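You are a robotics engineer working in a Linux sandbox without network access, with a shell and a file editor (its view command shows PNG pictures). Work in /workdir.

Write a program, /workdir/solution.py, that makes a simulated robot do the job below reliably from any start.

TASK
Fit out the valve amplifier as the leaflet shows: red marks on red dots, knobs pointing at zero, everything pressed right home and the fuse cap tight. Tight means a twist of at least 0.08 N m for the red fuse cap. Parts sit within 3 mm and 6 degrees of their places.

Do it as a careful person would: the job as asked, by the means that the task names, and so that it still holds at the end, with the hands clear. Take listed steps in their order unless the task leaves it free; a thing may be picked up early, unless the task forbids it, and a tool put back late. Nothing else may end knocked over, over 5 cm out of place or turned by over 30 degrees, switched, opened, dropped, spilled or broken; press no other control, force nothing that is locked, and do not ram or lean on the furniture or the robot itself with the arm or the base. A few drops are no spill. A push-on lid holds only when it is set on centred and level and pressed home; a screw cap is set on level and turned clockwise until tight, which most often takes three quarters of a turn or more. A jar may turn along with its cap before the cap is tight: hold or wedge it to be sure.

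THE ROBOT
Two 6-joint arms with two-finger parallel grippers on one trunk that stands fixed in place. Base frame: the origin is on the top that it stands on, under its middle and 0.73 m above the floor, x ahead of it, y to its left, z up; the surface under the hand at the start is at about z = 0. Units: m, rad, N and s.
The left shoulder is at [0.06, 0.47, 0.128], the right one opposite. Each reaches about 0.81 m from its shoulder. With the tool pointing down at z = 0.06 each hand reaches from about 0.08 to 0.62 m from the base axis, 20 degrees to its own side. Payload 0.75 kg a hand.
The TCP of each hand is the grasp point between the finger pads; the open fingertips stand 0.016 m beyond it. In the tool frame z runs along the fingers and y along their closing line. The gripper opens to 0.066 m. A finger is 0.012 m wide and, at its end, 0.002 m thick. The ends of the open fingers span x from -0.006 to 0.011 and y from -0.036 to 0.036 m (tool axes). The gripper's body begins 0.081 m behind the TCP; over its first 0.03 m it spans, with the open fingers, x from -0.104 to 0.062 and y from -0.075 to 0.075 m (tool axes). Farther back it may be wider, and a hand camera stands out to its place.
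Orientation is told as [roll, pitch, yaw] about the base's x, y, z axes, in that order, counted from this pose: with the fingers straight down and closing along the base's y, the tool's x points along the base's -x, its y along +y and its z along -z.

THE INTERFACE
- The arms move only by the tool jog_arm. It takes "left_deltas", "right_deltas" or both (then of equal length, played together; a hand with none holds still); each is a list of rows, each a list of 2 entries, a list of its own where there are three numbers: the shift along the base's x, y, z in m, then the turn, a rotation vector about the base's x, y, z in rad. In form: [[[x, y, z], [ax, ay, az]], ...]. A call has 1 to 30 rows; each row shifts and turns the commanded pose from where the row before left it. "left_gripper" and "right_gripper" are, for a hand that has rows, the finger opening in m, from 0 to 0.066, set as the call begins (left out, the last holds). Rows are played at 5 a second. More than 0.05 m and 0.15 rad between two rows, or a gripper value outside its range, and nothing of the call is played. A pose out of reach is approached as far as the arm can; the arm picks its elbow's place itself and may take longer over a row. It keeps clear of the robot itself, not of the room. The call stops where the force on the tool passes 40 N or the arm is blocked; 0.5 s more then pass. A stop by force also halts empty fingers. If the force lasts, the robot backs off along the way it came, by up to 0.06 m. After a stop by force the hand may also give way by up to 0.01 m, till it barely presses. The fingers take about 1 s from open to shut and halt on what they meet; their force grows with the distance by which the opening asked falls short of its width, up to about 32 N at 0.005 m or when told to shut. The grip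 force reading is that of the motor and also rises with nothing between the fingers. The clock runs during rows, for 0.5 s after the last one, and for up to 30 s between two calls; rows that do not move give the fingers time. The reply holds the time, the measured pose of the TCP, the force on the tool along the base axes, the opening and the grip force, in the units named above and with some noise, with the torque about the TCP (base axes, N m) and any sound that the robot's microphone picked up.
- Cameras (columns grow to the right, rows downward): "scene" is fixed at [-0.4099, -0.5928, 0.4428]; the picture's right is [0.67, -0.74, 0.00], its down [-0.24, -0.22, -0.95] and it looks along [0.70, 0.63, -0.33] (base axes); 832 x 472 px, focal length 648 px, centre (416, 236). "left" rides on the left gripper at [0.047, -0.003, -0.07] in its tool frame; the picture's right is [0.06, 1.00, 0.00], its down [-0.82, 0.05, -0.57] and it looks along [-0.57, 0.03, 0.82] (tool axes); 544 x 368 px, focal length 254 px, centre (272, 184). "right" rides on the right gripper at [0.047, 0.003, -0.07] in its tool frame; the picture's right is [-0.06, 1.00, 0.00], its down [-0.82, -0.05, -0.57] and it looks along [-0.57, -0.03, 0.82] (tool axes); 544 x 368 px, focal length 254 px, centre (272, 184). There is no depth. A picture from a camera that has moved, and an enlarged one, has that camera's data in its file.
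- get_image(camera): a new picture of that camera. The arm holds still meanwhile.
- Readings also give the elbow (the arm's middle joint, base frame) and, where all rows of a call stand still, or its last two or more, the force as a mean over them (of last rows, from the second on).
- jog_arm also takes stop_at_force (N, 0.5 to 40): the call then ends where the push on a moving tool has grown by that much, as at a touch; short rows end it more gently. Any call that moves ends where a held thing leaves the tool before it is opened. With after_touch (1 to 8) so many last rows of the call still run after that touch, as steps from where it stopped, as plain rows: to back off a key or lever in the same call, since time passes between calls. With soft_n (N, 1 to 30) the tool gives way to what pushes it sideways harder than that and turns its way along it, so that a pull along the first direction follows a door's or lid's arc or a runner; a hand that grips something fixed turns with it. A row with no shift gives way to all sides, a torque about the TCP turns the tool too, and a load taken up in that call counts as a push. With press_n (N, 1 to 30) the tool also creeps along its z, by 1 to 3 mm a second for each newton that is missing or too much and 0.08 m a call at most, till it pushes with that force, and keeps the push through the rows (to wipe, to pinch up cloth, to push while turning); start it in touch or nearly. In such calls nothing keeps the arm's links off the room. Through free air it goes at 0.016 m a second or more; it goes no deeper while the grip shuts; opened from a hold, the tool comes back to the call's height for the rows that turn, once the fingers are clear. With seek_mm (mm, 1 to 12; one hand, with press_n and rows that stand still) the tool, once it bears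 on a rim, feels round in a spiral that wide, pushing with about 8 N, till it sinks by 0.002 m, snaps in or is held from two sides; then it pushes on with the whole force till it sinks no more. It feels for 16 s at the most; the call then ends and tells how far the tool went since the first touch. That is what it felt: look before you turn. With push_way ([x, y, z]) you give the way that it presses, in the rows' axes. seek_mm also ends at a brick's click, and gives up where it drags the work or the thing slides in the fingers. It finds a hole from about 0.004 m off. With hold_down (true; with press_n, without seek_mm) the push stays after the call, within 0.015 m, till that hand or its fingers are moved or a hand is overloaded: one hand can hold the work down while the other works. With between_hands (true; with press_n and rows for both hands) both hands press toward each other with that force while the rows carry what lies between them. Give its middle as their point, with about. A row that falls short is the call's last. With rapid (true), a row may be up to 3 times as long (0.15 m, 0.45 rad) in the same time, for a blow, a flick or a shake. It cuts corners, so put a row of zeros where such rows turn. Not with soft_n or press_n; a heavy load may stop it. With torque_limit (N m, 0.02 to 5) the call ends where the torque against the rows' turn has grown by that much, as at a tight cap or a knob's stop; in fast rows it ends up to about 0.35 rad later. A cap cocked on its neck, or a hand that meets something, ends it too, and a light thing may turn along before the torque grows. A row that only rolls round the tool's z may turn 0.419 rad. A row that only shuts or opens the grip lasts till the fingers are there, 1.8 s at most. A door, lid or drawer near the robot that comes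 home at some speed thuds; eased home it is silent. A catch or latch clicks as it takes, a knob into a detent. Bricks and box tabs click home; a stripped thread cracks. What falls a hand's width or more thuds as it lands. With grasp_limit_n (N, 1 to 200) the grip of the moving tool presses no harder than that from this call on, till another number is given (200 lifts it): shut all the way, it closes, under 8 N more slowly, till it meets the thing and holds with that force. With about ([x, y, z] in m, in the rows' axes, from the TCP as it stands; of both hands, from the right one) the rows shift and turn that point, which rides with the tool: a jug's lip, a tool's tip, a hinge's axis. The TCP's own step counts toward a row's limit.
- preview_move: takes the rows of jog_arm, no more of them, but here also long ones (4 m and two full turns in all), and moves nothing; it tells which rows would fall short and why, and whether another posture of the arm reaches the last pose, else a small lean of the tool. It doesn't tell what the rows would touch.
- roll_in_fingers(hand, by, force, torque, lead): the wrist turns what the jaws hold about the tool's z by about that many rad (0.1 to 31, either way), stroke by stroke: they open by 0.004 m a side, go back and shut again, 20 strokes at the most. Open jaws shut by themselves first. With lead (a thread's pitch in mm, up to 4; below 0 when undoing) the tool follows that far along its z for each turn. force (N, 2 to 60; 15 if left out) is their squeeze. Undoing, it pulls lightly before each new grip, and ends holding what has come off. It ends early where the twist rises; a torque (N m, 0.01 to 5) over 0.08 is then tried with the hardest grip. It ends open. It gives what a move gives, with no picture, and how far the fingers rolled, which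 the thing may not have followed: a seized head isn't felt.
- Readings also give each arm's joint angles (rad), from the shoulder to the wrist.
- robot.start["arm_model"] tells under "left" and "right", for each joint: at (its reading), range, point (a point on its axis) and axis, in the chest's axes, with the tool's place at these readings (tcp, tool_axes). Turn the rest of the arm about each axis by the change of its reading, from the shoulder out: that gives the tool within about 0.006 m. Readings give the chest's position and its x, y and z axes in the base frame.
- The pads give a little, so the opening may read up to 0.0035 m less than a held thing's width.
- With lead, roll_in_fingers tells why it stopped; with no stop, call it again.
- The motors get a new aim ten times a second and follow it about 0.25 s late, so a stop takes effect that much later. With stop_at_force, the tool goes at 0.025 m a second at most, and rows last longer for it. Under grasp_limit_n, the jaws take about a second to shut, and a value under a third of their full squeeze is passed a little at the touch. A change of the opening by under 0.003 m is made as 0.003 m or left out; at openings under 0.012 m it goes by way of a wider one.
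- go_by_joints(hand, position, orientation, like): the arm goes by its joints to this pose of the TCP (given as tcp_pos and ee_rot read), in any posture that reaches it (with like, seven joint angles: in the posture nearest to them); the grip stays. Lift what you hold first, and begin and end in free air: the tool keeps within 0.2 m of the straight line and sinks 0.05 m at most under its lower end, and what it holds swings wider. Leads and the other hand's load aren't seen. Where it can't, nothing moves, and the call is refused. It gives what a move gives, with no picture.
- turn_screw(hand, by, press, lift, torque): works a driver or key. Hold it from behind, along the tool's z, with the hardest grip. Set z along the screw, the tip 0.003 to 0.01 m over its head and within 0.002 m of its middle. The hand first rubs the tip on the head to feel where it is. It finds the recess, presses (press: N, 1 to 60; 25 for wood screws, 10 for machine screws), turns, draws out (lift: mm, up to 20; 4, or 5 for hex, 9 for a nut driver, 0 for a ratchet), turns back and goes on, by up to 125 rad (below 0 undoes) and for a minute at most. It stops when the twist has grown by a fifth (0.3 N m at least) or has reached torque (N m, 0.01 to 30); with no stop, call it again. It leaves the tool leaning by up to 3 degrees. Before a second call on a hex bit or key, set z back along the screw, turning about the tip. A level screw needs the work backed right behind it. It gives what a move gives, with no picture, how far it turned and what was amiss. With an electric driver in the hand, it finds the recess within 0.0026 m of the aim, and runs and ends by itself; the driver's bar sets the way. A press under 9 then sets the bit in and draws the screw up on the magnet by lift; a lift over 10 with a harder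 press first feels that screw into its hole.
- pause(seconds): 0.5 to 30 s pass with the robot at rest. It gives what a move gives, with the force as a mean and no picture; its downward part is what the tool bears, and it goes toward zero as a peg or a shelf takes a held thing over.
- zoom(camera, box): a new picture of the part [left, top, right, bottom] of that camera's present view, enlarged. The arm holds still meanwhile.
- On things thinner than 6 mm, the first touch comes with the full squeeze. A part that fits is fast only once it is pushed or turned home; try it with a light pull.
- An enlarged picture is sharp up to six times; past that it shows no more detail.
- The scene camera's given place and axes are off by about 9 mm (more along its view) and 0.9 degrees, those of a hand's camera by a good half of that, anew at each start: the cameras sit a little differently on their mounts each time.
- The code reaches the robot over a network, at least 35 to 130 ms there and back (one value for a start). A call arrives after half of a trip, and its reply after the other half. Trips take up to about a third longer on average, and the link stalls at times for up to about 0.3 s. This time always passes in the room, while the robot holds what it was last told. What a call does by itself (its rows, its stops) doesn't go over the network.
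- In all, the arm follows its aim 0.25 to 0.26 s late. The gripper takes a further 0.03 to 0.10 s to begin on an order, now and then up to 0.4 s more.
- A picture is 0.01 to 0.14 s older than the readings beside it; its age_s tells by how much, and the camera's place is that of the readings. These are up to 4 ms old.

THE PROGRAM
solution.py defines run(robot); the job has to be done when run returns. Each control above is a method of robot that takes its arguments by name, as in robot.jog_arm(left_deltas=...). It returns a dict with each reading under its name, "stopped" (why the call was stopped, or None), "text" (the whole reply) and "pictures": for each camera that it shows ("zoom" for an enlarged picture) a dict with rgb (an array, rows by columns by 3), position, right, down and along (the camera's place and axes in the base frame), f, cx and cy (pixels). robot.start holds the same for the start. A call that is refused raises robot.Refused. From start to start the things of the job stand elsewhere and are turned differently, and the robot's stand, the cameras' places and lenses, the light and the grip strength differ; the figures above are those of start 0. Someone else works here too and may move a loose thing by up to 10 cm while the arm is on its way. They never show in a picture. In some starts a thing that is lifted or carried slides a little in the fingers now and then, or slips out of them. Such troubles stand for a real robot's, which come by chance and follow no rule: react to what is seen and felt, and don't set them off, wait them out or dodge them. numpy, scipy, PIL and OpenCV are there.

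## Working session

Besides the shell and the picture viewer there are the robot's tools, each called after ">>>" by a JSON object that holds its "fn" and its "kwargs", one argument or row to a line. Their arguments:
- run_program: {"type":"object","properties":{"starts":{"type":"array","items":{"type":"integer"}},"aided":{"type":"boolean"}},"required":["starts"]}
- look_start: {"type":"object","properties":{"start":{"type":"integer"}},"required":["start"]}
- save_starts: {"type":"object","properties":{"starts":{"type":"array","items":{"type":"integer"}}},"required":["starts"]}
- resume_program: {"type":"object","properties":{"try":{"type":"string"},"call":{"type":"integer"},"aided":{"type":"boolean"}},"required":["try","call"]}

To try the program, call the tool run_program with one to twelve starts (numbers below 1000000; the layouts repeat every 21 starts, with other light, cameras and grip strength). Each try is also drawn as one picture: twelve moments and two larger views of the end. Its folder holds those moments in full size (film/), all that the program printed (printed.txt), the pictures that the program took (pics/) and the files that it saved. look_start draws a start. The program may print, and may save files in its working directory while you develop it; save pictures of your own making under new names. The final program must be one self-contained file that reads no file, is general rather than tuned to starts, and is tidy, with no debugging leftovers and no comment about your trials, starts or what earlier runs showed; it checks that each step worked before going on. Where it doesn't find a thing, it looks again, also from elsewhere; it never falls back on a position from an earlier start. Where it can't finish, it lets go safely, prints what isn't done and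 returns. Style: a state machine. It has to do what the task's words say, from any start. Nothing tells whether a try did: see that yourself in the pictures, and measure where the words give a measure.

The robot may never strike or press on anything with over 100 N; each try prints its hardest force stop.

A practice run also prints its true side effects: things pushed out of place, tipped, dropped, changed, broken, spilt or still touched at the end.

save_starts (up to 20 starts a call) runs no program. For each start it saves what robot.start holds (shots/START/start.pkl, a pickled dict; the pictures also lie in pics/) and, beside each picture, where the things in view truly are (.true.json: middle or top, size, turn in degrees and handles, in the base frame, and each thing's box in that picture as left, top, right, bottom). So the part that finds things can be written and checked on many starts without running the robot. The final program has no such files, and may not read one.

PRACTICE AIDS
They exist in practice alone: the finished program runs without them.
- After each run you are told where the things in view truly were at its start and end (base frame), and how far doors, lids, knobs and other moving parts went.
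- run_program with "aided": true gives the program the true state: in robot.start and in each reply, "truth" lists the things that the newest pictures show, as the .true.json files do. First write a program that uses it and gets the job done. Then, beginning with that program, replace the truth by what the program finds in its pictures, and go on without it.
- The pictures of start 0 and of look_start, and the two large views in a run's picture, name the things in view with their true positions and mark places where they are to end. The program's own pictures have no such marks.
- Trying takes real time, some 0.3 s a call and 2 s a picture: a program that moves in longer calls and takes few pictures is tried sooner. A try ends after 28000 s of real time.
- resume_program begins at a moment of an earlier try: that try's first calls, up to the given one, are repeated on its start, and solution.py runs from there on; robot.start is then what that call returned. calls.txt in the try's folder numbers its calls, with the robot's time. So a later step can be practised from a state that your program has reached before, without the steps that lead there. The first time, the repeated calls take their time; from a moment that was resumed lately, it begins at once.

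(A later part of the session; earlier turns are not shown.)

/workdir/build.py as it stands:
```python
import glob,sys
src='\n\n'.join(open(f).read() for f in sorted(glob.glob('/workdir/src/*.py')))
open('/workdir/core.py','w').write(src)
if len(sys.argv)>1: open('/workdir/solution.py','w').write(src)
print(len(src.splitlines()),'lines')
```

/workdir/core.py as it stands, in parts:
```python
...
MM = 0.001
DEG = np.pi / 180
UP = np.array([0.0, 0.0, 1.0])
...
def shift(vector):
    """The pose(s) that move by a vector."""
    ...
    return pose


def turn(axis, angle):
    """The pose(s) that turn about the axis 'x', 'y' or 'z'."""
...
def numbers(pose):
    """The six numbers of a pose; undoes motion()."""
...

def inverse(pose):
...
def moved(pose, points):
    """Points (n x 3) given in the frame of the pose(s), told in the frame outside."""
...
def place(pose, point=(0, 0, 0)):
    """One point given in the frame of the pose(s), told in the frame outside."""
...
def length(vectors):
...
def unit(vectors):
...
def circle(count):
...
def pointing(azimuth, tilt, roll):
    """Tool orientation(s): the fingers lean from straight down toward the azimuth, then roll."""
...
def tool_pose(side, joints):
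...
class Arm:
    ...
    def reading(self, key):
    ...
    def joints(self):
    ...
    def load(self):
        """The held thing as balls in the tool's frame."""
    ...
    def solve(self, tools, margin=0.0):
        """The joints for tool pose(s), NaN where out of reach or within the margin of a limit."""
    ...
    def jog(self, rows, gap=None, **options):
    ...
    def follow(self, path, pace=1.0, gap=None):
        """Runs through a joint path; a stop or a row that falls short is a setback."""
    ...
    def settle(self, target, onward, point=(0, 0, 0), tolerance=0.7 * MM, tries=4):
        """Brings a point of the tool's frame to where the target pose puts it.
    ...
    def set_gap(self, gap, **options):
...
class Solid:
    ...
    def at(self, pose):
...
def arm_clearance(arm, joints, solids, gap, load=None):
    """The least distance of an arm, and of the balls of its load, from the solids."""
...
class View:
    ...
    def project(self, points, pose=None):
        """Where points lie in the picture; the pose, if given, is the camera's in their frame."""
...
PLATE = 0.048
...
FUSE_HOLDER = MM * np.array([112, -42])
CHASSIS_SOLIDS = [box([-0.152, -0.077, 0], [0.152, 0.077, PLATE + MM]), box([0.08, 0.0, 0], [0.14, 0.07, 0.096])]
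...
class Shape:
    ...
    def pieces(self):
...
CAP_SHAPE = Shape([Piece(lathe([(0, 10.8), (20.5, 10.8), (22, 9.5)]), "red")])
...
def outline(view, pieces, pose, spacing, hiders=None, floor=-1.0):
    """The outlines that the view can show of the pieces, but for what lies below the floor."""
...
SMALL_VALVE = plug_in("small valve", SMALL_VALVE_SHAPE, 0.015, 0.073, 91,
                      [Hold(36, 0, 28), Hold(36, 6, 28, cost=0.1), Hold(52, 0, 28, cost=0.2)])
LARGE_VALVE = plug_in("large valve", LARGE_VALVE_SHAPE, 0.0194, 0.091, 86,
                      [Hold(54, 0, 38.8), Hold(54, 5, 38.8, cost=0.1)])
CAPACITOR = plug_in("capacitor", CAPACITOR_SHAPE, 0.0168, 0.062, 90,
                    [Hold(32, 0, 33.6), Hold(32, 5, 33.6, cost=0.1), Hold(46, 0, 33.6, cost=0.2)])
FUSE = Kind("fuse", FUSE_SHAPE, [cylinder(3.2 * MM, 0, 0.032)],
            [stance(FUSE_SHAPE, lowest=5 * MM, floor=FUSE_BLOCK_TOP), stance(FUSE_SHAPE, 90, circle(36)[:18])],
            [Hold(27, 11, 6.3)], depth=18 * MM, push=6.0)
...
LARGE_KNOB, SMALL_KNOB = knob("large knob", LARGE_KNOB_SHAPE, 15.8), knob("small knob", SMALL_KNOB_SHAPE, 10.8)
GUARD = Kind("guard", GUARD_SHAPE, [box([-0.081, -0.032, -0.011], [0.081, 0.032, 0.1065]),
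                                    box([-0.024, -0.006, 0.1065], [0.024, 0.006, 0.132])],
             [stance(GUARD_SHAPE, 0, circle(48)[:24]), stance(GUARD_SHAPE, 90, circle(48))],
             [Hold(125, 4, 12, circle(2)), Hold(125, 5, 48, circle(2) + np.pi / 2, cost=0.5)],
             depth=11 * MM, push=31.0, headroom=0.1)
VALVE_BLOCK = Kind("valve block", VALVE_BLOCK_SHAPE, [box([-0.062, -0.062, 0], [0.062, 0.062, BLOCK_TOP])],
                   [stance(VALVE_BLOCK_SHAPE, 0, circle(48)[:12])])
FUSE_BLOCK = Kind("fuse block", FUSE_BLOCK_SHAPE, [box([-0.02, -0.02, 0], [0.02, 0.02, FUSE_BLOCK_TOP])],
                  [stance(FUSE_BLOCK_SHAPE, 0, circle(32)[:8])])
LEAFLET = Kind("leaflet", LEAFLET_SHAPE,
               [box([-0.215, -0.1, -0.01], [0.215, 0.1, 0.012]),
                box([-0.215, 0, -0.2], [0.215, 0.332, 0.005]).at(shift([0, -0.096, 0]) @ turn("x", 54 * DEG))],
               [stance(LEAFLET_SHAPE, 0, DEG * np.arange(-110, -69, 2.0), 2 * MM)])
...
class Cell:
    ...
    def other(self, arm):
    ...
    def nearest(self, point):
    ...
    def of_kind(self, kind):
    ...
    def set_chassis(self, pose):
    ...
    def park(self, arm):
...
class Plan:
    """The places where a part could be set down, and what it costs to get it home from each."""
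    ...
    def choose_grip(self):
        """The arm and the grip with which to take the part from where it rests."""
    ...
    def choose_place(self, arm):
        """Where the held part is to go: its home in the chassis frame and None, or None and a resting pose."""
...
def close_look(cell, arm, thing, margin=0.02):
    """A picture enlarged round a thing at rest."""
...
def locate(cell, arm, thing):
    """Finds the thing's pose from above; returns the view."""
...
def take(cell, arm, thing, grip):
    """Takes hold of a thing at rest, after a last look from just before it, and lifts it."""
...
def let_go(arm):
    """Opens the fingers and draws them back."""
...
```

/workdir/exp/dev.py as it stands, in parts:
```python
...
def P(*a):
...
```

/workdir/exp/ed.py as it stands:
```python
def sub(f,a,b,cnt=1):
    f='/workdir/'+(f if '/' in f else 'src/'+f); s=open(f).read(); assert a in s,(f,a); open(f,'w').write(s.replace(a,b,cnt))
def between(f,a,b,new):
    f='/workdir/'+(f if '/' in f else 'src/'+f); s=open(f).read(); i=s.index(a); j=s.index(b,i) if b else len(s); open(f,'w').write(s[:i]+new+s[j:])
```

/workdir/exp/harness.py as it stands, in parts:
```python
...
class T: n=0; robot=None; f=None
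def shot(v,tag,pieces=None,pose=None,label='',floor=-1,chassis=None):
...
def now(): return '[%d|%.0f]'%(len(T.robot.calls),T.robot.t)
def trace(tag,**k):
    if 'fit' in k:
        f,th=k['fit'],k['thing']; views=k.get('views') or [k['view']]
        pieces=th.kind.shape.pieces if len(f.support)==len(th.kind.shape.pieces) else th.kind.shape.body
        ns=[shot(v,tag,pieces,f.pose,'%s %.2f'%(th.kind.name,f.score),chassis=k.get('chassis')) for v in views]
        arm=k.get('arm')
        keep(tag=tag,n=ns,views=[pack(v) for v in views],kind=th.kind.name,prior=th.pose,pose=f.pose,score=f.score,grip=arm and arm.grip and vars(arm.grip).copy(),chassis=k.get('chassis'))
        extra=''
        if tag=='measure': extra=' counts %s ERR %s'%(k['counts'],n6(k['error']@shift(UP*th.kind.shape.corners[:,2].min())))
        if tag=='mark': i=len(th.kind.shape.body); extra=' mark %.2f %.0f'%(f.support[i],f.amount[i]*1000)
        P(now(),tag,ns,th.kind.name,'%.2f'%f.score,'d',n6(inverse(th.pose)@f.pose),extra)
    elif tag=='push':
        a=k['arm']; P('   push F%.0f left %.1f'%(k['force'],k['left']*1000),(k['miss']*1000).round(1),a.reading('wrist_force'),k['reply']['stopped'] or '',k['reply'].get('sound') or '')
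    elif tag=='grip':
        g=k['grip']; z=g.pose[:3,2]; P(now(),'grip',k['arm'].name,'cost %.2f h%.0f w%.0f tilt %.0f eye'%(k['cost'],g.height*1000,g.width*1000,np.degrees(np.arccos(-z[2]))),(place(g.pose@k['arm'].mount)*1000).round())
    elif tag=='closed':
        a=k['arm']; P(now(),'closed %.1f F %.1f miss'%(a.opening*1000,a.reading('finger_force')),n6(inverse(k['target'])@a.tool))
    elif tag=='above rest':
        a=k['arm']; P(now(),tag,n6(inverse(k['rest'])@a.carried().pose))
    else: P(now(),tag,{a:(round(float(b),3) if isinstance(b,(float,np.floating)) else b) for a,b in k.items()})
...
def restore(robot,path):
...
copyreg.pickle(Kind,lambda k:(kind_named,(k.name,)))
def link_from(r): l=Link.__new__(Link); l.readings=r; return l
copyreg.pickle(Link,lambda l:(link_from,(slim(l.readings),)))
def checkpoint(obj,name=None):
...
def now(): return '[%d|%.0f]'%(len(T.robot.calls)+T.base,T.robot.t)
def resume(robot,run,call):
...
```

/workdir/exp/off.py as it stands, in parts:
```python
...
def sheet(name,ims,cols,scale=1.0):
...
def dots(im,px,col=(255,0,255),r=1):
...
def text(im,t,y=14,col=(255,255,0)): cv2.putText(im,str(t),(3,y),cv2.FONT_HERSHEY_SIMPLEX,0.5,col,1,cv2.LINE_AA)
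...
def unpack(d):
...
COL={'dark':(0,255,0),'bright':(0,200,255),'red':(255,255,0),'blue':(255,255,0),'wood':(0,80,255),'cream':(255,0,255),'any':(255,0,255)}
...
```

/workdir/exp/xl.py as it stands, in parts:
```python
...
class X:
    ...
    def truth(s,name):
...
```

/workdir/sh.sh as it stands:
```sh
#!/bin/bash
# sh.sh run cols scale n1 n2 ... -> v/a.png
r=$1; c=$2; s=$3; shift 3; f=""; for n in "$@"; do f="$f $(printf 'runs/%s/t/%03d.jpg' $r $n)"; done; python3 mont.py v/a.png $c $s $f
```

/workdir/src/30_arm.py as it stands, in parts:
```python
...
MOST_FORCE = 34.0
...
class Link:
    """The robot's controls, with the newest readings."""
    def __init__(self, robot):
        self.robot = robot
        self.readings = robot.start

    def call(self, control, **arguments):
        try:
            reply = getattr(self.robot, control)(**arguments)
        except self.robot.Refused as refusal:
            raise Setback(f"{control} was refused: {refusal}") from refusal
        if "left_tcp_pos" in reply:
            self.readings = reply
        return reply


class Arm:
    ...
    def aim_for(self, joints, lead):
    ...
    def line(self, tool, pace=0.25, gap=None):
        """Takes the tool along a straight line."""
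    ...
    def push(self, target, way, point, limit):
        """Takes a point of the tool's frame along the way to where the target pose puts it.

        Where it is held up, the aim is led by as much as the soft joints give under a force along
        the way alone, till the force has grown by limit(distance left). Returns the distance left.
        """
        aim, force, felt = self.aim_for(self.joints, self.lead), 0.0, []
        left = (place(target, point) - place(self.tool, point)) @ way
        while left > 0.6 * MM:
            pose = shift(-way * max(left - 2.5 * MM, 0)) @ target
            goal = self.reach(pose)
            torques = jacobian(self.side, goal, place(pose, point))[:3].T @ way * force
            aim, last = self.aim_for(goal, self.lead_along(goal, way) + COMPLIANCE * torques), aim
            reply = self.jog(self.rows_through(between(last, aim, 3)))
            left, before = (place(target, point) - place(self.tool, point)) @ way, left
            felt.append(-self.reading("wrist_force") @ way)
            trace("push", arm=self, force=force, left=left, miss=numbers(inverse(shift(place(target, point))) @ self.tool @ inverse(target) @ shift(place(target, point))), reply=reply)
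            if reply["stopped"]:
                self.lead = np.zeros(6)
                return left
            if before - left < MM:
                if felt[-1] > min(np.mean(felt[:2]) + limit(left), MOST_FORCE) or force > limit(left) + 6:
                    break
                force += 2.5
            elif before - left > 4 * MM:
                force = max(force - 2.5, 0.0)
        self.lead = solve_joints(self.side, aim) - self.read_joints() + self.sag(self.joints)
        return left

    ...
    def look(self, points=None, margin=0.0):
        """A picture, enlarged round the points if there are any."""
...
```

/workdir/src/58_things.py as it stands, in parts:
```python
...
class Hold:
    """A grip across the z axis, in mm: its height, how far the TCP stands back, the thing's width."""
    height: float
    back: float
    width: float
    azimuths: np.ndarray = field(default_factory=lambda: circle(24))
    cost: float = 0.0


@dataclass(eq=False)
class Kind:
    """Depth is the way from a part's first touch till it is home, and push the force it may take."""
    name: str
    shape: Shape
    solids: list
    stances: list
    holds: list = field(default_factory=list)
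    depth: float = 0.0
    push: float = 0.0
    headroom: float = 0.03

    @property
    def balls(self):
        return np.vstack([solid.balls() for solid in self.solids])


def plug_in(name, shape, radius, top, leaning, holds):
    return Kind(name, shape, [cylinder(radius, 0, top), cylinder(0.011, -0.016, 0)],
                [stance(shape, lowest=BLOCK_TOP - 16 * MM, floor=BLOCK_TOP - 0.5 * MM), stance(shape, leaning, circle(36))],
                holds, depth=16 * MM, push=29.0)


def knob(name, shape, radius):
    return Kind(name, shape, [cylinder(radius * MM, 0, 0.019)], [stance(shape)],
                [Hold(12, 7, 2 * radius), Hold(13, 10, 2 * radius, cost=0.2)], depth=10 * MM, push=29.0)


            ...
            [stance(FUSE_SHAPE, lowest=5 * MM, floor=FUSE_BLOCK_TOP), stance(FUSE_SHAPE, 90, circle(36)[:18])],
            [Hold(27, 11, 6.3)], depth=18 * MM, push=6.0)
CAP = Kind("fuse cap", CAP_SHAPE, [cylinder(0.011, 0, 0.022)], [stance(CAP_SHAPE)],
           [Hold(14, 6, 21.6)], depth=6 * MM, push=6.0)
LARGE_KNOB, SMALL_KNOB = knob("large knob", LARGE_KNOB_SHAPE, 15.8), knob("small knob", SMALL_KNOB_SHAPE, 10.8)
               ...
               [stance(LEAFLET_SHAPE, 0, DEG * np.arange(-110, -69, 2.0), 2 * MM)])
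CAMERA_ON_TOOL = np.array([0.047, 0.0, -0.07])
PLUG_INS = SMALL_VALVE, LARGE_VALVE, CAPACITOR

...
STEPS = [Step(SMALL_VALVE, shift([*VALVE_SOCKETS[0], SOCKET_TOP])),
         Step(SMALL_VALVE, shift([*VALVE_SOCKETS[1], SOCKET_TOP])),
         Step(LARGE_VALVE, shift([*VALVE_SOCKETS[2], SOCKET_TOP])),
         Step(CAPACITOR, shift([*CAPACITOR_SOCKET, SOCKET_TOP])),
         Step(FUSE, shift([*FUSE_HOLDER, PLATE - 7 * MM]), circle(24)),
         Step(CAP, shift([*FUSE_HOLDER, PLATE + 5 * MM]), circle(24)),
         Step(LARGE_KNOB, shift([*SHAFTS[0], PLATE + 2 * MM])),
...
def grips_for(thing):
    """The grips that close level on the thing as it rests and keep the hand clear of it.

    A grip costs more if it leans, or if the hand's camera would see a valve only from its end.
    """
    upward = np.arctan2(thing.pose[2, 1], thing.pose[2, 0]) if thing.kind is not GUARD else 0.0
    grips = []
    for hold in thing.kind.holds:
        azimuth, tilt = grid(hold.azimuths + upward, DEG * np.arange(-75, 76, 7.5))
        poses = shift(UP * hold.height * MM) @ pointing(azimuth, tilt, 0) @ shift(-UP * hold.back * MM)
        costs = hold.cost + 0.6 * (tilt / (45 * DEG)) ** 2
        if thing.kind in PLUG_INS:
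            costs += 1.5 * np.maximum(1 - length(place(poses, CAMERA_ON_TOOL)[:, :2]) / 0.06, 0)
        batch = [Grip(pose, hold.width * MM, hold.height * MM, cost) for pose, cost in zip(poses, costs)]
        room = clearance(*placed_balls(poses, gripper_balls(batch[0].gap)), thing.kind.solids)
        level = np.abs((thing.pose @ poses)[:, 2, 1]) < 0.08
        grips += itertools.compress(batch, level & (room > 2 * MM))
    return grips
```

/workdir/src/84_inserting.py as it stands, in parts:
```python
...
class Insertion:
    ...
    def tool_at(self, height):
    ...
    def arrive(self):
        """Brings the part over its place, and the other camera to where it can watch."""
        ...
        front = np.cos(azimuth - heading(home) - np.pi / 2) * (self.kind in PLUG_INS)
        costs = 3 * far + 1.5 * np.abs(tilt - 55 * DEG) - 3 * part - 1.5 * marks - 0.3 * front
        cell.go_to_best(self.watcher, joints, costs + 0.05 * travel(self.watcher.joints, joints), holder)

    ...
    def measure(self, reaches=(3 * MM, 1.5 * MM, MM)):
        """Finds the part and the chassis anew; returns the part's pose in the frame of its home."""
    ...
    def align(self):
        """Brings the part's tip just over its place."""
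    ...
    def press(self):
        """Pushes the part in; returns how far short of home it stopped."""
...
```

View /workdir/v/a.png

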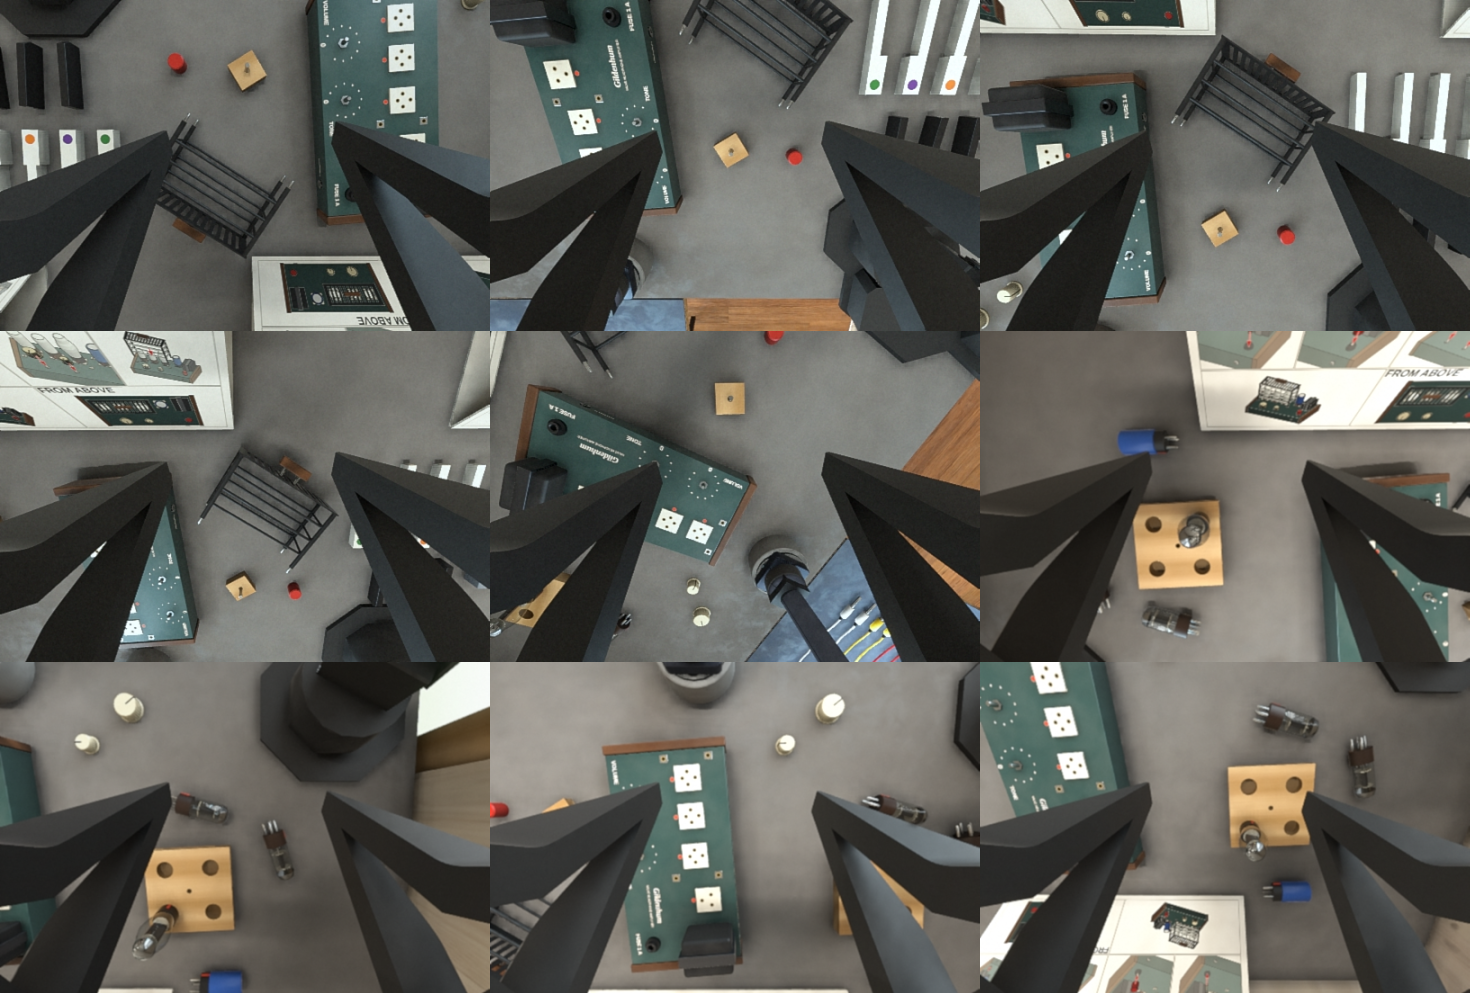

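```bash
cd /workdir && python3 - <<'E'
import sys; sys.path.insert(0,'exp')
from ed import *
sub('30_arm.py','''        self.readings = robot.start

''','''        self.readings = robot.start
        self.snaps = 0

''')
sub('30_arm.py','''            self.readings = reply
''','''            self.readings = reply
        self.snaps += "snap" in str(reply.get("heard"))
''')
sub('30_arm.py','''        aim, force, felt = self.aim_for(self.joints, self.lead), 0.0, []
''','''        aim, force, felt, snaps = self.aim_for(self.joints, self.lead), 0.0, [], self.link.snaps
''')
sub('30_arm.py','''                if felt[-1] > min(np.mean(felt[:2]) + limit(left), MOST_FORCE) or force > limit(left) + 6:
''','''                most = min(min(felt[:2]) + limit(left), MOST_FORCE)
                if self.link.snaps > snaps or felt[-1] > most or force > limit(left) + 6:
''')
sub('30_arm.py','''the way alone, till the force has grown by limit(distance left). Returns the distance left.''','''the way alone, till something snaps home or the force has grown by limit(distance left).
        Returns the distance left.''')
sub('58_things.py','''    """Depth is the way from a part's first touch till it is home, and push the force it may take."""''','''    """Depth is the way from a part's first touch till it is home, and push the force it may take.

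    Headroom is how far over its place a part is brought first, and side view how far from its axis
    the holding hand's camera has to be to see it well.
    """''')
sub('58_things.py','''    headroom: float = 0.03
''','''    headroom: float = 0.03
    side_view: float = 1e-6
''')
sub('58_things.py','depth=16 * MM, push=29.0)','depth=16 * MM, push=29.0, side_view=0.06)')
sub('58_things.py','depth=18 * MM, push=6.0)','depth=18 * MM, push=5.0, side_view=0.08)')
between('58_things.py','        if thing.kind in PLUG_INS:\n            costs += 1.5','        batch = [','''        costs += 4 * np.maximum(1 - length(place(poses, CAMERA_ON_TOOL)[:, :2]) / thing.kind.side_view, 0).clip(max=0.5)
''')
sub('58_things.py',"would see a valve only from its end","would see the thing only from its end")
sub('58_things.py','''        level = np.abs((thing.pose @ poses)[:, 2, 1]) < 0.08
        grips += itertools.compress(batch, level & (room > 2 * MM))''','''        level = np.abs((thing.pose @ poses)[:, 2, 1]) < 0.08
        lowest = moved(poses, FINGERTIP)[..., 2].min(1)
        grips += itertools.compress(batch, level & (room > 2 * MM) & (lowest > hold.lowest * MM))''')
sub('58_things.py','''    cost: float = 0.0


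@dataclass(eq=False)
class Kind''','''    cost: float = 0.0
    lowest: float = 0.0


@dataclass(eq=False)
class Kind''')
sub('58_things.py','''    """A grip across the z axis, in mm: its height, how far the TCP stands back, the thing's width."""''','''    """A grip across the z axis, in mm: its height, how far the TCP stands back, the thing's width.

    The fingertips stay above the lowest height.
    """''')
sub('58_things.py','''[Hold(12, 7, 2 * radius), Hold(13, 10, 2 * radius, cost=0.2)]''','''[Hold(height, back, 2 * radius, cost=cost, lowest=3) for height, back, cost in ((12, 8, 0), (13, 10, 0.2), (15, 11, 0.5))]''')
sub('58_things.py','CAMERA_ON_TOOL = np.array([0.047, 0.0, -0.07])','CAMERA_ON_TOOL = np.array([0.047, 0.0, -0.07])\nFINGERTIP = MM * np.array([[-4, 0, 16], [9, 0, 16]])')
sub('58_things.py','PLATE + 5 * MM]','PLATE + 8 * MM]')
sub('58_things.py','depth=6 * MM, push=6.0','depth=4 * MM, push=5.0')
sub('84_inserting.py','''        costs = 3 * far + 1.5 * np.abs(tilt - 55 * DEG) - 3 * part - 1.5 * marks - 0.3 * front
''','''        own_sight = unit(place(home) - place(self.tool_at(self.kind.depth), CAMERA_ON_TOOL))
        alike = np.maximum(pointing(azimuth, tilt, 0)[:, :3, 2] @ own_sight - 0.65, 0)
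        costs = 3 * far + 1.5 * np.abs(tilt - 55 * DEG) + 5 * alike - 3 * part - 1.5 * marks - 0.3 * front
''')
sub('exp/harness.py',"k['reply'].get('sound')","k['reply'].get('heard')")
sub('exp/harness.py',"def link_from(r): l=Link.__new__(Link);","def link_from(r): l=Link.__new__(Link); l.snaps=0;")
E
python3 build.py
cat > solution.py <<'E'
import sys; sys.path[:0]=['/workdir','/workdir/exp']
from harness import *
def tr(c,n): 
    c.arms[0].look(); c.arms[1].look(); P('TRUTH',[(t['centre'],t['yaw'],t['tilt']) for k in n for t in T.robot.truth.get(k,[])])
@guarded
def run(robot):
    c,S=restore(robot,'016_start24'); T.base=108
    for step in STEPS[4:6]:
        thing=c.of_kind(step.kind)[0]; arm=c.nearest(thing.middle); c.park(c.other(arm)); locate(c,arm,thing)
        plan=Plan(c,thing,step); arm,grip=plan.choose_grip(); take(c,arm,thing,grip); home,rest=plan.choose_place(arm)
        ins=Insertion(c,arm,home); ins.arrive()
        for k in range(4):
            ins.align(); tr(c,['ceramic fuse','red fuse cap']); s=ins.press(); P('short',s); ins.measure(); tr(c,['ceramic fuse','red fuse cap'])
            if s<step.kind.depth-3*MM or step.kind is CAP: break
            arm.line(ins.tool_at(step.kind.depth+8*MM),0.12)
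        if step.kind is CAP:
            checkpoint(ins); P(now(),'cp')
            for tq in (0.12,0.2,0.3):
                r=c.link.call('roll_in_fingers',hand=arm.name,by=9.0,force=20,torque=tq,lead=1.5); P(r['text'].splitlines()[-4:],r.get('heard')); tr(c,['red fuse cap','amplifier chassis'])
        let_go(arm); thing.home=home; c.set_chassis(c.chassis)
        shot(close_look(c,ins.watcher,thing),'after',thing.kind.shape.pieces,thing.pose); tr(c,['ceramic fuse','red fuse cap'])
E
```

```text
1957 lines
```

>>> {"fn": "resume_program", "kwargs": {
  "try": "016_start24",
  "call": 108,
  "aided": true
}}

```text
start 24: the program ran to its end; ended at 506 s after 109 calls; force stops 0; side effects: va chassis is still touched; picture: runs/023_start24/film.png
truly, at the start (base frame, m): amplifier chassis middle [0.361, 0.006, 0.048], turned -85.0 degrees; small valve middle [0.163, 0.281, 0.015], turned -21.0 degrees; small valve middle [0.219, 0.139, 0.015], turned 9.0 degrees; large valve middle [0.338, 0.237, 0.059], turned -105.0 degrees; blue can capacitor middle [0.433, 0.294, 0.017], turned 26.0 degrees; red fuse cap middle [0.199, -0.287, 0.011], turned 103.0 degrees; large cream knob middle [0.037, 0.081, 0.01], turned 114.0 degrees; small cream knob middle [0.2, 0.023, 0.01], turned 140.0 degrees; valve guard middle [0.34, -0.283, 0.032], turned -70.0 degrees; beech fuse block middle [0.179, -0.133, 0.008], turned -87.0 degrees; beech valve block middle [0.305, 0.27, 0.011], turned -90.0 degrees; leaflet middle [0.582, 0.029, 0.133], turned -91.0 degrees; green dotted key middle [0.365, -0.398, 0.009], turned -89.0 degrees; purple dotted key middle [0.365, -0.452, 0.009], turned -90.0 degrees; black key middle [0.22, -0.445, 0.015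], turned -89.0 degrees; orange dotted key middle [0.365, -0.506, 0.009], turned -91.0 degrees
truly, at the end (base frame, m): amplifier chassis middle [0.361, 0.006, 0.048], turned -84.0 degrees; small valve middle [0.163, 0.281, 0.015], turned -21.0 degrees; small valve middle [0.219, 0.139, 0.015], turned 9.0 degrees; large valve middle [0.338, 0.237, 0.059], turned -105.0 degrees; blue can capacitor middle [0.433, 0.294, 0.017], turned 26.0 degrees; red fuse cap middle [0.33, -0.109, 0.065], turned 156.0 degrees; large cream knob middle [0.037, 0.081, 0.01], turned 114.0 degrees; small cream knob middle [0.2, 0.023, 0.01], turned 140.0 degrees; valve guard middle [0.34, -0.283, 0.032], turned -70.0 degrees; leaflet middle [0.582, 0.029, 0.133], turned -91.0 degrees; beech fuse block middle [0.178, -0.133, 0.008], turned -87.0 degrees; green dotted key middle [0.365, -0.398, 0.009], turned -89.0 degrees; beech valve block middle [0.305, 0.27, 0.011], turned -90.0 degrees; purple dotted key middle [0.365, -0.452, 0.009], turned -90.0 degrees; black key middle [0.22, -0.445, 0.015], turned -89.0 degrees; orange dotted key middle [0.365, -0.506, 0.009], turned -91.0 degrees
EXC core.Setback: the right arm cannot reach that far
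```

```bash
cd /workdir && python3 lg.py 023_start24 | grep -v -e "] slid" -e "] place" -e "] holder"
```

```text
[111|185] locate [1] fuse 0.40 d [7.1 1. -0.3 -0. 0. 87.] 
[111|185] grip right cost 1.41 h27 w6 tilt 30 eye [81. 11. 78.]
[114|191] last look [2] fuse 0.48 d [-0.1 4.7 -0.7 -0. 0. -0.] 
[117|196] closed 4.8 F 32.8 miss [-0.3 0.2 1.2 0.3 -0.4 -0.2]
[119|198] held [3] fuse 0.53 d [-0.5 -0. 0.5 0.1 0.3 -0.] 
[122|204] held [4] fuse 0.65 d [-0.1 -0. 0.1 0. 0.1 -0.] 
[126|209] measure [7, 8] fuse 0.51 d [0.6 0.2 0.5 0.6 -2.3 -0.] counts (17, 35) ERR [-0.5 0.8 48.6 0.6 -2. 0.1]
[132|217] measure [11, 12] fuse 0.70 d [-0.4 -0.1 -0.6 -0.6 2.8 -0.] counts (6, 35) ERR [-0. 0.1 20.4 -0.6 2.8 -0.]
[134|217] measure [15, 16] fuse 0.72 d [-0.1 -0.1 -0.2 -0.2 0.4 0.] counts (6, 35) ERR [0. 0.1 20.3 -0.8 3.2 -0.]
[136|217] measure [19, 20] fuse 0.71 d [-0.1 -0. -0.1 -0.1 -0.2 0.] counts (6, 35) ERR [0. 0.1 20.3 -0.8 3.1 0.]
[138|217] measure [23, 24] fuse 0.73 d [-0.2 -0. -0.1 -0.2 0.6 0.] counts (6, 35) ERR [-0. 0.1 20.3 -1.1 3.7 0.]
[141|220] measure [27, 28] fuse 0.69 d [-0.3 0. -0.2 -0.4 2.2 -0.] counts (6, 35) ERR [-0. -0.1 22.4 -0.5 2.2 0.2]
TRUTH [([0.329, -0.11, 0.079], 125.0, 2), ([0.199, -0.287, 0.011], 103.0, 0)]
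   push 20.5:1 19.4:3 17.7:2 16.2:3 12.9:2 11.1:3 8.2:2 5.1:2 4.4:9
short 0.001448151739724608
[155|230] measure [31, 32] fuse 0.28 d [1.5 0.2 -0.5 0.7 -2.4 -0.] counts (6, 35) ERR [1.9 0.2 1.1 0.7 -2.8 -0.]
TRUTH [([0.329, -0.109, 0.059], 125.0, 4), ([0.199, -0.287, 0.011], 103.0, 0)]
TRUTH [([0.329, -0.11, 0.053], 127.0, 0), ([0.199, -0.287, 0.011], 103.0, 0)]
[167|241] locate [34] fuse cap 0.73 d [-2.7 0.3 0.8 0.2 0.3 -103.] 
[167|241] grip right cost 0.19 h14 w22 tilt 0 eye [46. -1. 94.]
[170|246] last look [35] fuse cap 0.73 d [0.5 -0.1 0.1 0. -0.1 -0.] 
[173|251] closed 21.1 F 32.4 miss [-0.4 -0.4 0.4 -0.3 -0.2 0.5]
[175|253] held [36] fuse cap 0.60 d [-0.4 0.4 -0.9 -0. 0.6 0.] 
[179|262] held [37] fuse cap 0.71 d [0.5 -0.2 0.2 0.2 -0.3 0.] 
[183|266] measure [40, 41] fuse cap 0.58 d [-0.2 0.2 -0.9 -0. 0.6 0.] counts (13, 34) ERR [0.2 -2.1 33.5 -0.3 0.6 0.4]
[188|271] measure [44, 45] fuse cap 0.65 d [0.6 -0. -0.7 1.2 -8.7 -0.] counts (11, 33) ERR [0.2 0.1 7.1 1.1 -8.5 -0.1]
[190|271] measure [48, 49] fuse cap 0.67 d [0. 0.1 -0.1 0.2 -0.7 -0.] counts (11, 33) ERR [0.3 0.2 6.9 1.3 -9.3 -0.1]
[192|271] measure [52, 53] fuse cap 0.67 d [0.1 0.1 0.1 0.1 -0.5 -0.] counts (11, 33) ERR [0.4 0.3 7. 1.4 -9.8 -0.1]
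[194|271] measure [56, 57] fuse cap 0.68 d [-0. 0. 0. 0. 0.1 -0.] counts (11, 34) ERR [0.4 0.4 7. 1.4 -9.7 -0.1]
[196|271] measure [60, 61] fuse cap 0.66 d [-0. -0. -0. 0. -0.1 -0.] counts (11, 34) ERR [0.4 0.4 6.9 1.4 -9.8 -0.2]
TRUTH [([0.329, -0.11, 0.053], 127.0, 0), ([0.33, -0.11, 0.074], -79.0, 1)]
   push 5.5:7 5.3:10 4.9:11 4.5:13
short 0.0015230562833623293
[205|277] measure [64, 65] fuse cap 0.62 d [0.8 0.1 0.7 0.9 -5.1 0.] counts (6, 34) ERR [-1. 0.6 2.4 1.1 -5. -0.1]
TRUTH [([0.329, -0.11, 0.053], 127.0, 0), ([0.331, -0.11, 0.07], -77.0, 2)]
[207|277] cp
['chest axes: [[1.0, 0.0, 0.0], [0.0, 1.0, 0.0], [0.0, 0.0, 1.0]]', 'fingers rolled: 3.84', 'strokes: 5', 'stopped: the twist at the wrist rose to the torque asked for'] 
TRUTH [([0.329, -0.11, 0.066], 62.0, 0), ([0.361, 0.006, 0.048], -85.0, 0)]
['chest position: [0.0001, -0.0001, 0.128]', 'chest axes: [[1.0, 0.0, 0.0], [0.0, 1.0, 0.0], [0.0, 0.0, 1.0]]', 'fingers rolled: 4.643', 'strokes: 4'] None
TRUTH [([0.329, -0.11, 0.065], 159.0, 0), ([0.361, 0.006, 0.048], -85.0, 0)]
['chest position: [0.0001, -0.0001, 0.128]', 'chest axes: [[1.0, 0.0, 0.0001], [0.0, 1.0, 0.0], [-0.0001, 0.0, 1.0]]', 'fingers rolled: 0.052', 'strokes: 3'] None
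TRUTH [([0.33, -0.109, 0.065], 156.0, 0), ([0.361, 0.006, 0.048], -84.0, 0)]
 File "/workdir/exp/dev.py", line 31, in run
 File "solution.py", line 20, in run
 File "/workdir/core.py", line 1827, in let_go
 File "/workdir/core.py", line 386, in line
 File "/workdir/core.py", line 381, in reach
core.Setback: the right arm cannot reach that far
```

```bash
cd /workdir && python3 - <<'E'
import pickle
C=pickle.load(open('/workdir/runs/023_start24/calls.pkl','rb'))
for i,(n,k,r) in enumerate(C):
    if n=='roll_in_fingers' or (i+109>=204 and n=='jog_arm'): print(i+109,n,{a:r.get(a) for a in ('t','stopped','heard','fingers rolled','strokes','right_tcp_pos','right_ee_rot','right_opening','right_joint angles','right_moment')},'\n   ',[l for l in r['text'].splitlines() if not l.startswith(('left','right','chest','t:'))])
E
./sh.sh 023_start24 3 0.9 1 2 11 12 44 45
```

```text
208 roll_in_fingers {'t': 357.9, 'stopped': 'the twist at the wrist rose to the torque asked for', 'heard': None, 'fingers rolled': 3.84, 'strokes': 5, 'right_tcp_pos': [0.3258, -0.1114, 0.0728], 'right_ee_rot': [0.091, -0.072, -0.745], 'right_opening': 0.0659, 'right_joint angles': [0.97, 0.337, 0.0, 1.646, -0.094, 1.08, 1.754], 'right_moment': [0.02, -0.05, -0.01]} 
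    ['fingers rolled: 3.84', 'strokes: 5', 'stopped: the twist at the wrist rose to the torque asked for']
211 roll_in_fingers {'t': 430.3, 'stopped': None, 'heard': None, 'fingers rolled': 4.643, 'strokes': 4, 'right_tcp_pos': [0.3288, -0.1105, 0.069], 'right_ee_rot': [0.085, 0.065, -2.035], 'right_opening': 0.0651, 'right_joint angles': [0.962, 0.351, 0.0, 1.637, -0.086, 1.077, 3.035], 'right_moment': [-0.03, -0.11, 0.02]} 
    ['fingers rolled: 4.643', 'strokes: 4']
214 roll_in_fingers {'t': 504.6, 'stopped': None, 'heard': None, 'fingers rolled': 0.052, 'strokes': 3, 'right_tcp_pos': [0.3291, -0.106, 0.0684], 'right_ee_rot': [0.063, 0.061, -2.07], 'right_opening': 0.0648, 'right_joint angles': [0.958, 0.368, 0.0, 1.611, -0.061, 1.094, 3.056], 'right_moment': [0.03, -0.21, 0.05]} 
    ['fingers rolled: 0.052', 'strokes: 3']
217 jog_arm {'t': 506.2, 'stopped': None, 'heard': None, 'fingers rolled': None, 'strokes': None, 'right_tcp_pos': [0.3304, -0.1067, 0.0676], 'right_ee_rot': [0.066, 0.063, -2.07], 'right_opening': 0.0459, 'right_joint angles': [0.956, 0.368, 0.0, 1.614, -0.065, 1.087, 3.056], 'right_moment': [-0.01, 0.1, 0.22]} 
    []
```

View /workdir/v/a.png

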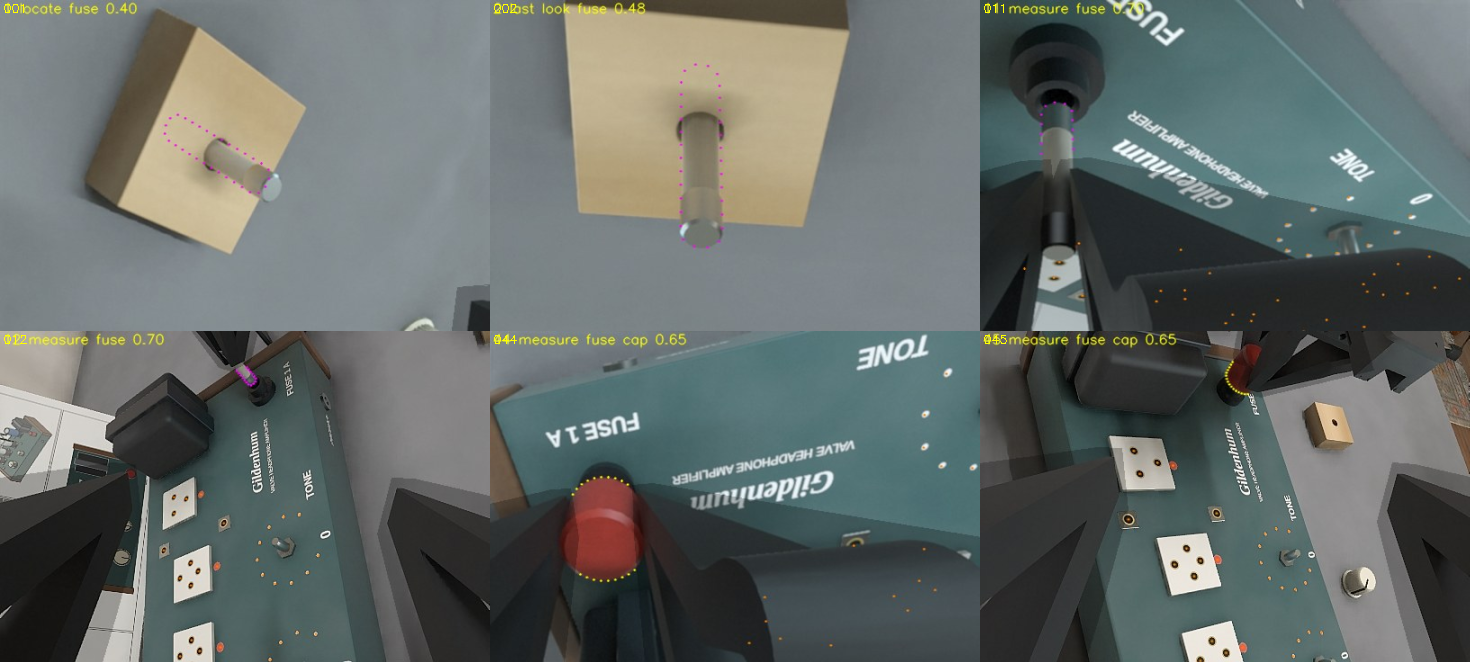

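```bash
cd /workdir && cat >> exp/off.py <<'E'
def records(*runs):
    for r in runs:
        with open('/workdir/runs/%s/records.pkl'%r,'rb') as f:
            while True:
                try: d=pickle.load(f)
                except Exception: break
                d['run']=r; yield d
KIND={k.name:k for k in (SMALL_VALVE,LARGE_VALVE,CAPACITOR,FUSE,CAP,LARGE_KNOB,SMALL_KNOB,GUARD,VALVE_BLOCK,FUSE_BLOCK,LEAFLET)}
def n6(pose): x=numbers(pose); return np.r_[x[:3]*1000,np.degrees(x[3:])].round(1)
def crop(v,im,pts,pad=0.25,size=360):
    p=v.project(pts); lo,hi=p.min(0),p.max(0); c=(lo+hi)/2; h=(hi-lo).max()*(0.5+pad); s=size/(2*h)
    M=np.float32([[s,0,size/2-s*c[0]],[0,s,size/2-s*c[1]]]); return cv2.warpAffine(im,M,(size,size),flags=cv2.INTER_CUBIC),M
def closeup(v,shape,pose,floor=-1,size=360,label='',pieces=None,gamma=0.7):
    im,M=crop(v,(255*(v.rgb/255)**gamma).astype(np.uint8),moved(pose,shape.corners),0.12,size); pieces=pieces or shape.pieces
    L=outline(v,pieces,pose,2.0*MM,floor=floor)
    for p,o in zip(L.pixels@M[:,:2].T+M[:,2],L.owners): dots(im,p,COL[pieces[o].look],0.9)
    text(im,label); return im
E
cat > exp/t12.py <<'E'
from off import *
R=[r for r in records('023_start24') if r['kind']=='fuse cap']
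ims=[]
for r in R:
    if r['n'][0] in (34,35,36,40,44):
        for v in r['views']:
            v=unpack(v); ims.append(closeup(v,CAP_SHAPE,r['pose'],label='%s %s'%(r['n'],r['tag'])))
            if r['n'][0]==44: ims.append(closeup(v,CAP_SHAPE,r['prior'],label='prior'))
sheet('a.png',ims,5,0.85)
E
cd exp && python3 t12.py
```

```text
(no output)
```

View /workdir/v/a.png

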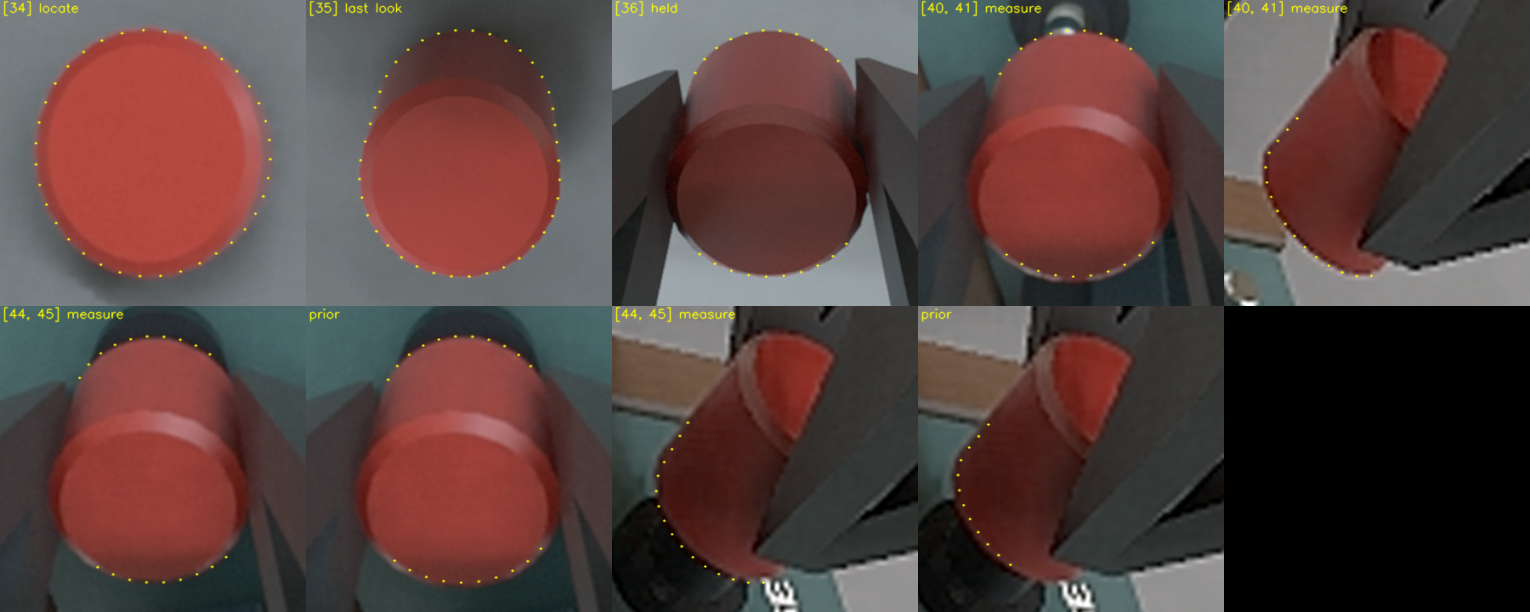

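```bash
cd /workdir && cat > solution.py <<'E'
import sys; sys.path[:0]=['/workdir','/workdir/exp']
from harness import *
def tr(c,arm): 
    arm.look(); return [(t['centre'],t['yaw'],t['tilt']) for k in ['red fuse cap'] for t in T.robot.truth.get(k,[])],[(t['centre'],t['yaw']) for t in T.robot.truth['amplifier chassis']]
@guarded
def run(robot):
    ins=resume(robot,'023_start24',207); arm=ins.arm; c=ins.cell; c.link.readings=robot.start
    arm.held=None; arm.set_gap(0.030)
    z=PLATE+0.010
    for stroke in range(3):
        tool=ins.chassis@shift([*FUSE_HOLDER,z+0.020])@turn('y',np.pi)@turn('z',circle(12))
        J=arm.solve(tool); j=J[np.isfinite(J[:,0])][0]; j0=j.copy(); j0[5]=arm.joints[5]; j[5]=-2.9
        P('clear',(arm_clearance(arm,np.array([[*j[:5],a] for a in circle(12)]),[s.at(c.chassis) for s in CHASSIS_SOLIDS],0.03)*1000).round())
        arm.follow([j0],0.2); arm.follow([j]); arm.settle(tool_pose(arm.side,j),-UP); P('miss',n6(inverse(tool_pose(arm.side,j))@arm.tool))
        arm.set_gap(0); P('closed',arm.opening,arm.reading('moment'),tr(c,arm))
        j=arm.joints; t0=arm.tool; aim=arm.aim_for(j,arm.lead)
        for k in range(12):
            rows=[[(-UP*0.0001).tolist(),(aim[:3,2]*0.12).tolist()]]*4
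            r=arm.jog(rows)
            P(now(),k,'roll %.2f'%(arm.joints[5]-j[5]),'M %.2f'%(arm.reading('moment')@arm.tool[:3,2]),'F',arm.reading('wrist_force'),((place(arm.tool)-place(t0))*1000).round(1),r.get('heard'),r['stopped'],tr(c,arm) if k%2 else '')
        arm.set_gap(0.030); z-=0.0015
        arm.lead=arm.lead+0*j; arm.line(shift(UP*0.004)@arm.tool,0.1)
E
```

```text
(no output)
```

>>> {"fn": "resume_program", "kwargs": {
  "try": "023_start24",
  "call": 207,
  "aided": true
}}

```text
start 24: the program ran to its end; ended at 402 s after 88 calls; force stops 0; side effects: va fuse cap is still touched; picture: runs/024_start24/film.png
truly, at the start (base frame, m): amplifier chassis middle [0.361, 0.006, 0.048], turned -85.0 degrees; small valve middle [0.163, 0.281, 0.015], turned -21.0 degrees; small valve middle [0.219, 0.139, 0.015], turned 9.0 degrees; large valve middle [0.338, 0.237, 0.059], turned -105.0 degrees; blue can capacitor middle [0.433, 0.294, 0.017], turned 26.0 degrees; red fuse cap middle [0.199, -0.287, 0.011], turned 103.0 degrees; large cream knob middle [0.037, 0.081, 0.01], turned 114.0 degrees; small cream knob middle [0.2, 0.023, 0.01], turned 140.0 degrees; valve guard middle [0.34, -0.283, 0.032], turned -70.0 degrees; beech fuse block middle [0.179, -0.133, 0.008], turned -87.0 degrees; beech valve block middle [0.305, 0.27, 0.011], turned -90.0 degrees; leaflet middle [0.582, 0.029, 0.133], turned -91.0 degrees; green dotted key middle [0.365, -0.398, 0.009], turned -89.0 degrees; purple dotted key middle [0.365, -0.452, 0.009], turned -90.0 degrees; black key middle [0.22, -0.445, 0.015], turned -89.0 degrees; orange dotted key middle [0.365, -0.506, 0.009], turned -91.0 degrees
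truly, at the end (base frame, m): amplifier chassis middle [0.361, 0.006, 0.048], turned -85.0 degrees; small valve middle [0.163, 0.281, 0.015], turned -21.0 degrees; small valve middle [0.219, 0.139, 0.015], turned 9.0 degrees; large valve middle [0.338, 0.237, 0.059], turned -105.0 degrees; blue can capacitor middle [0.433, 0.294, 0.017], turned 26.0 degrees; red fuse cap middle [0.329, -0.11, 0.064], turned -85.0 degrees; large cream knob middle [0.037, 0.081, 0.01], turned 114.0 degrees; small cream knob middle [0.2, 0.023, 0.01], turned 140.0 degrees; valve guard middle [0.34, -0.283, 0.032], turned -70.0 degrees; beech fuse block middle [0.178, -0.133, 0.008], turned -87.0 degrees; leaflet middle [0.582, 0.029, 0.133], turned -91.0 degrees; green dotted key middle [0.365, -0.398, 0.009], turned -89.0 degrees; beech valve block middle [0.305, 0.27, 0.011], turned -90.0 degrees; black key middle [0.22, -0.445, 0.015], turned -89.0 degrees; purple dotted key middle [0.365, -0.452, 0.009], turned -90.0 degrees; black key middle [0.22, -0.5, 0.015], turned -92.0 degrees
```

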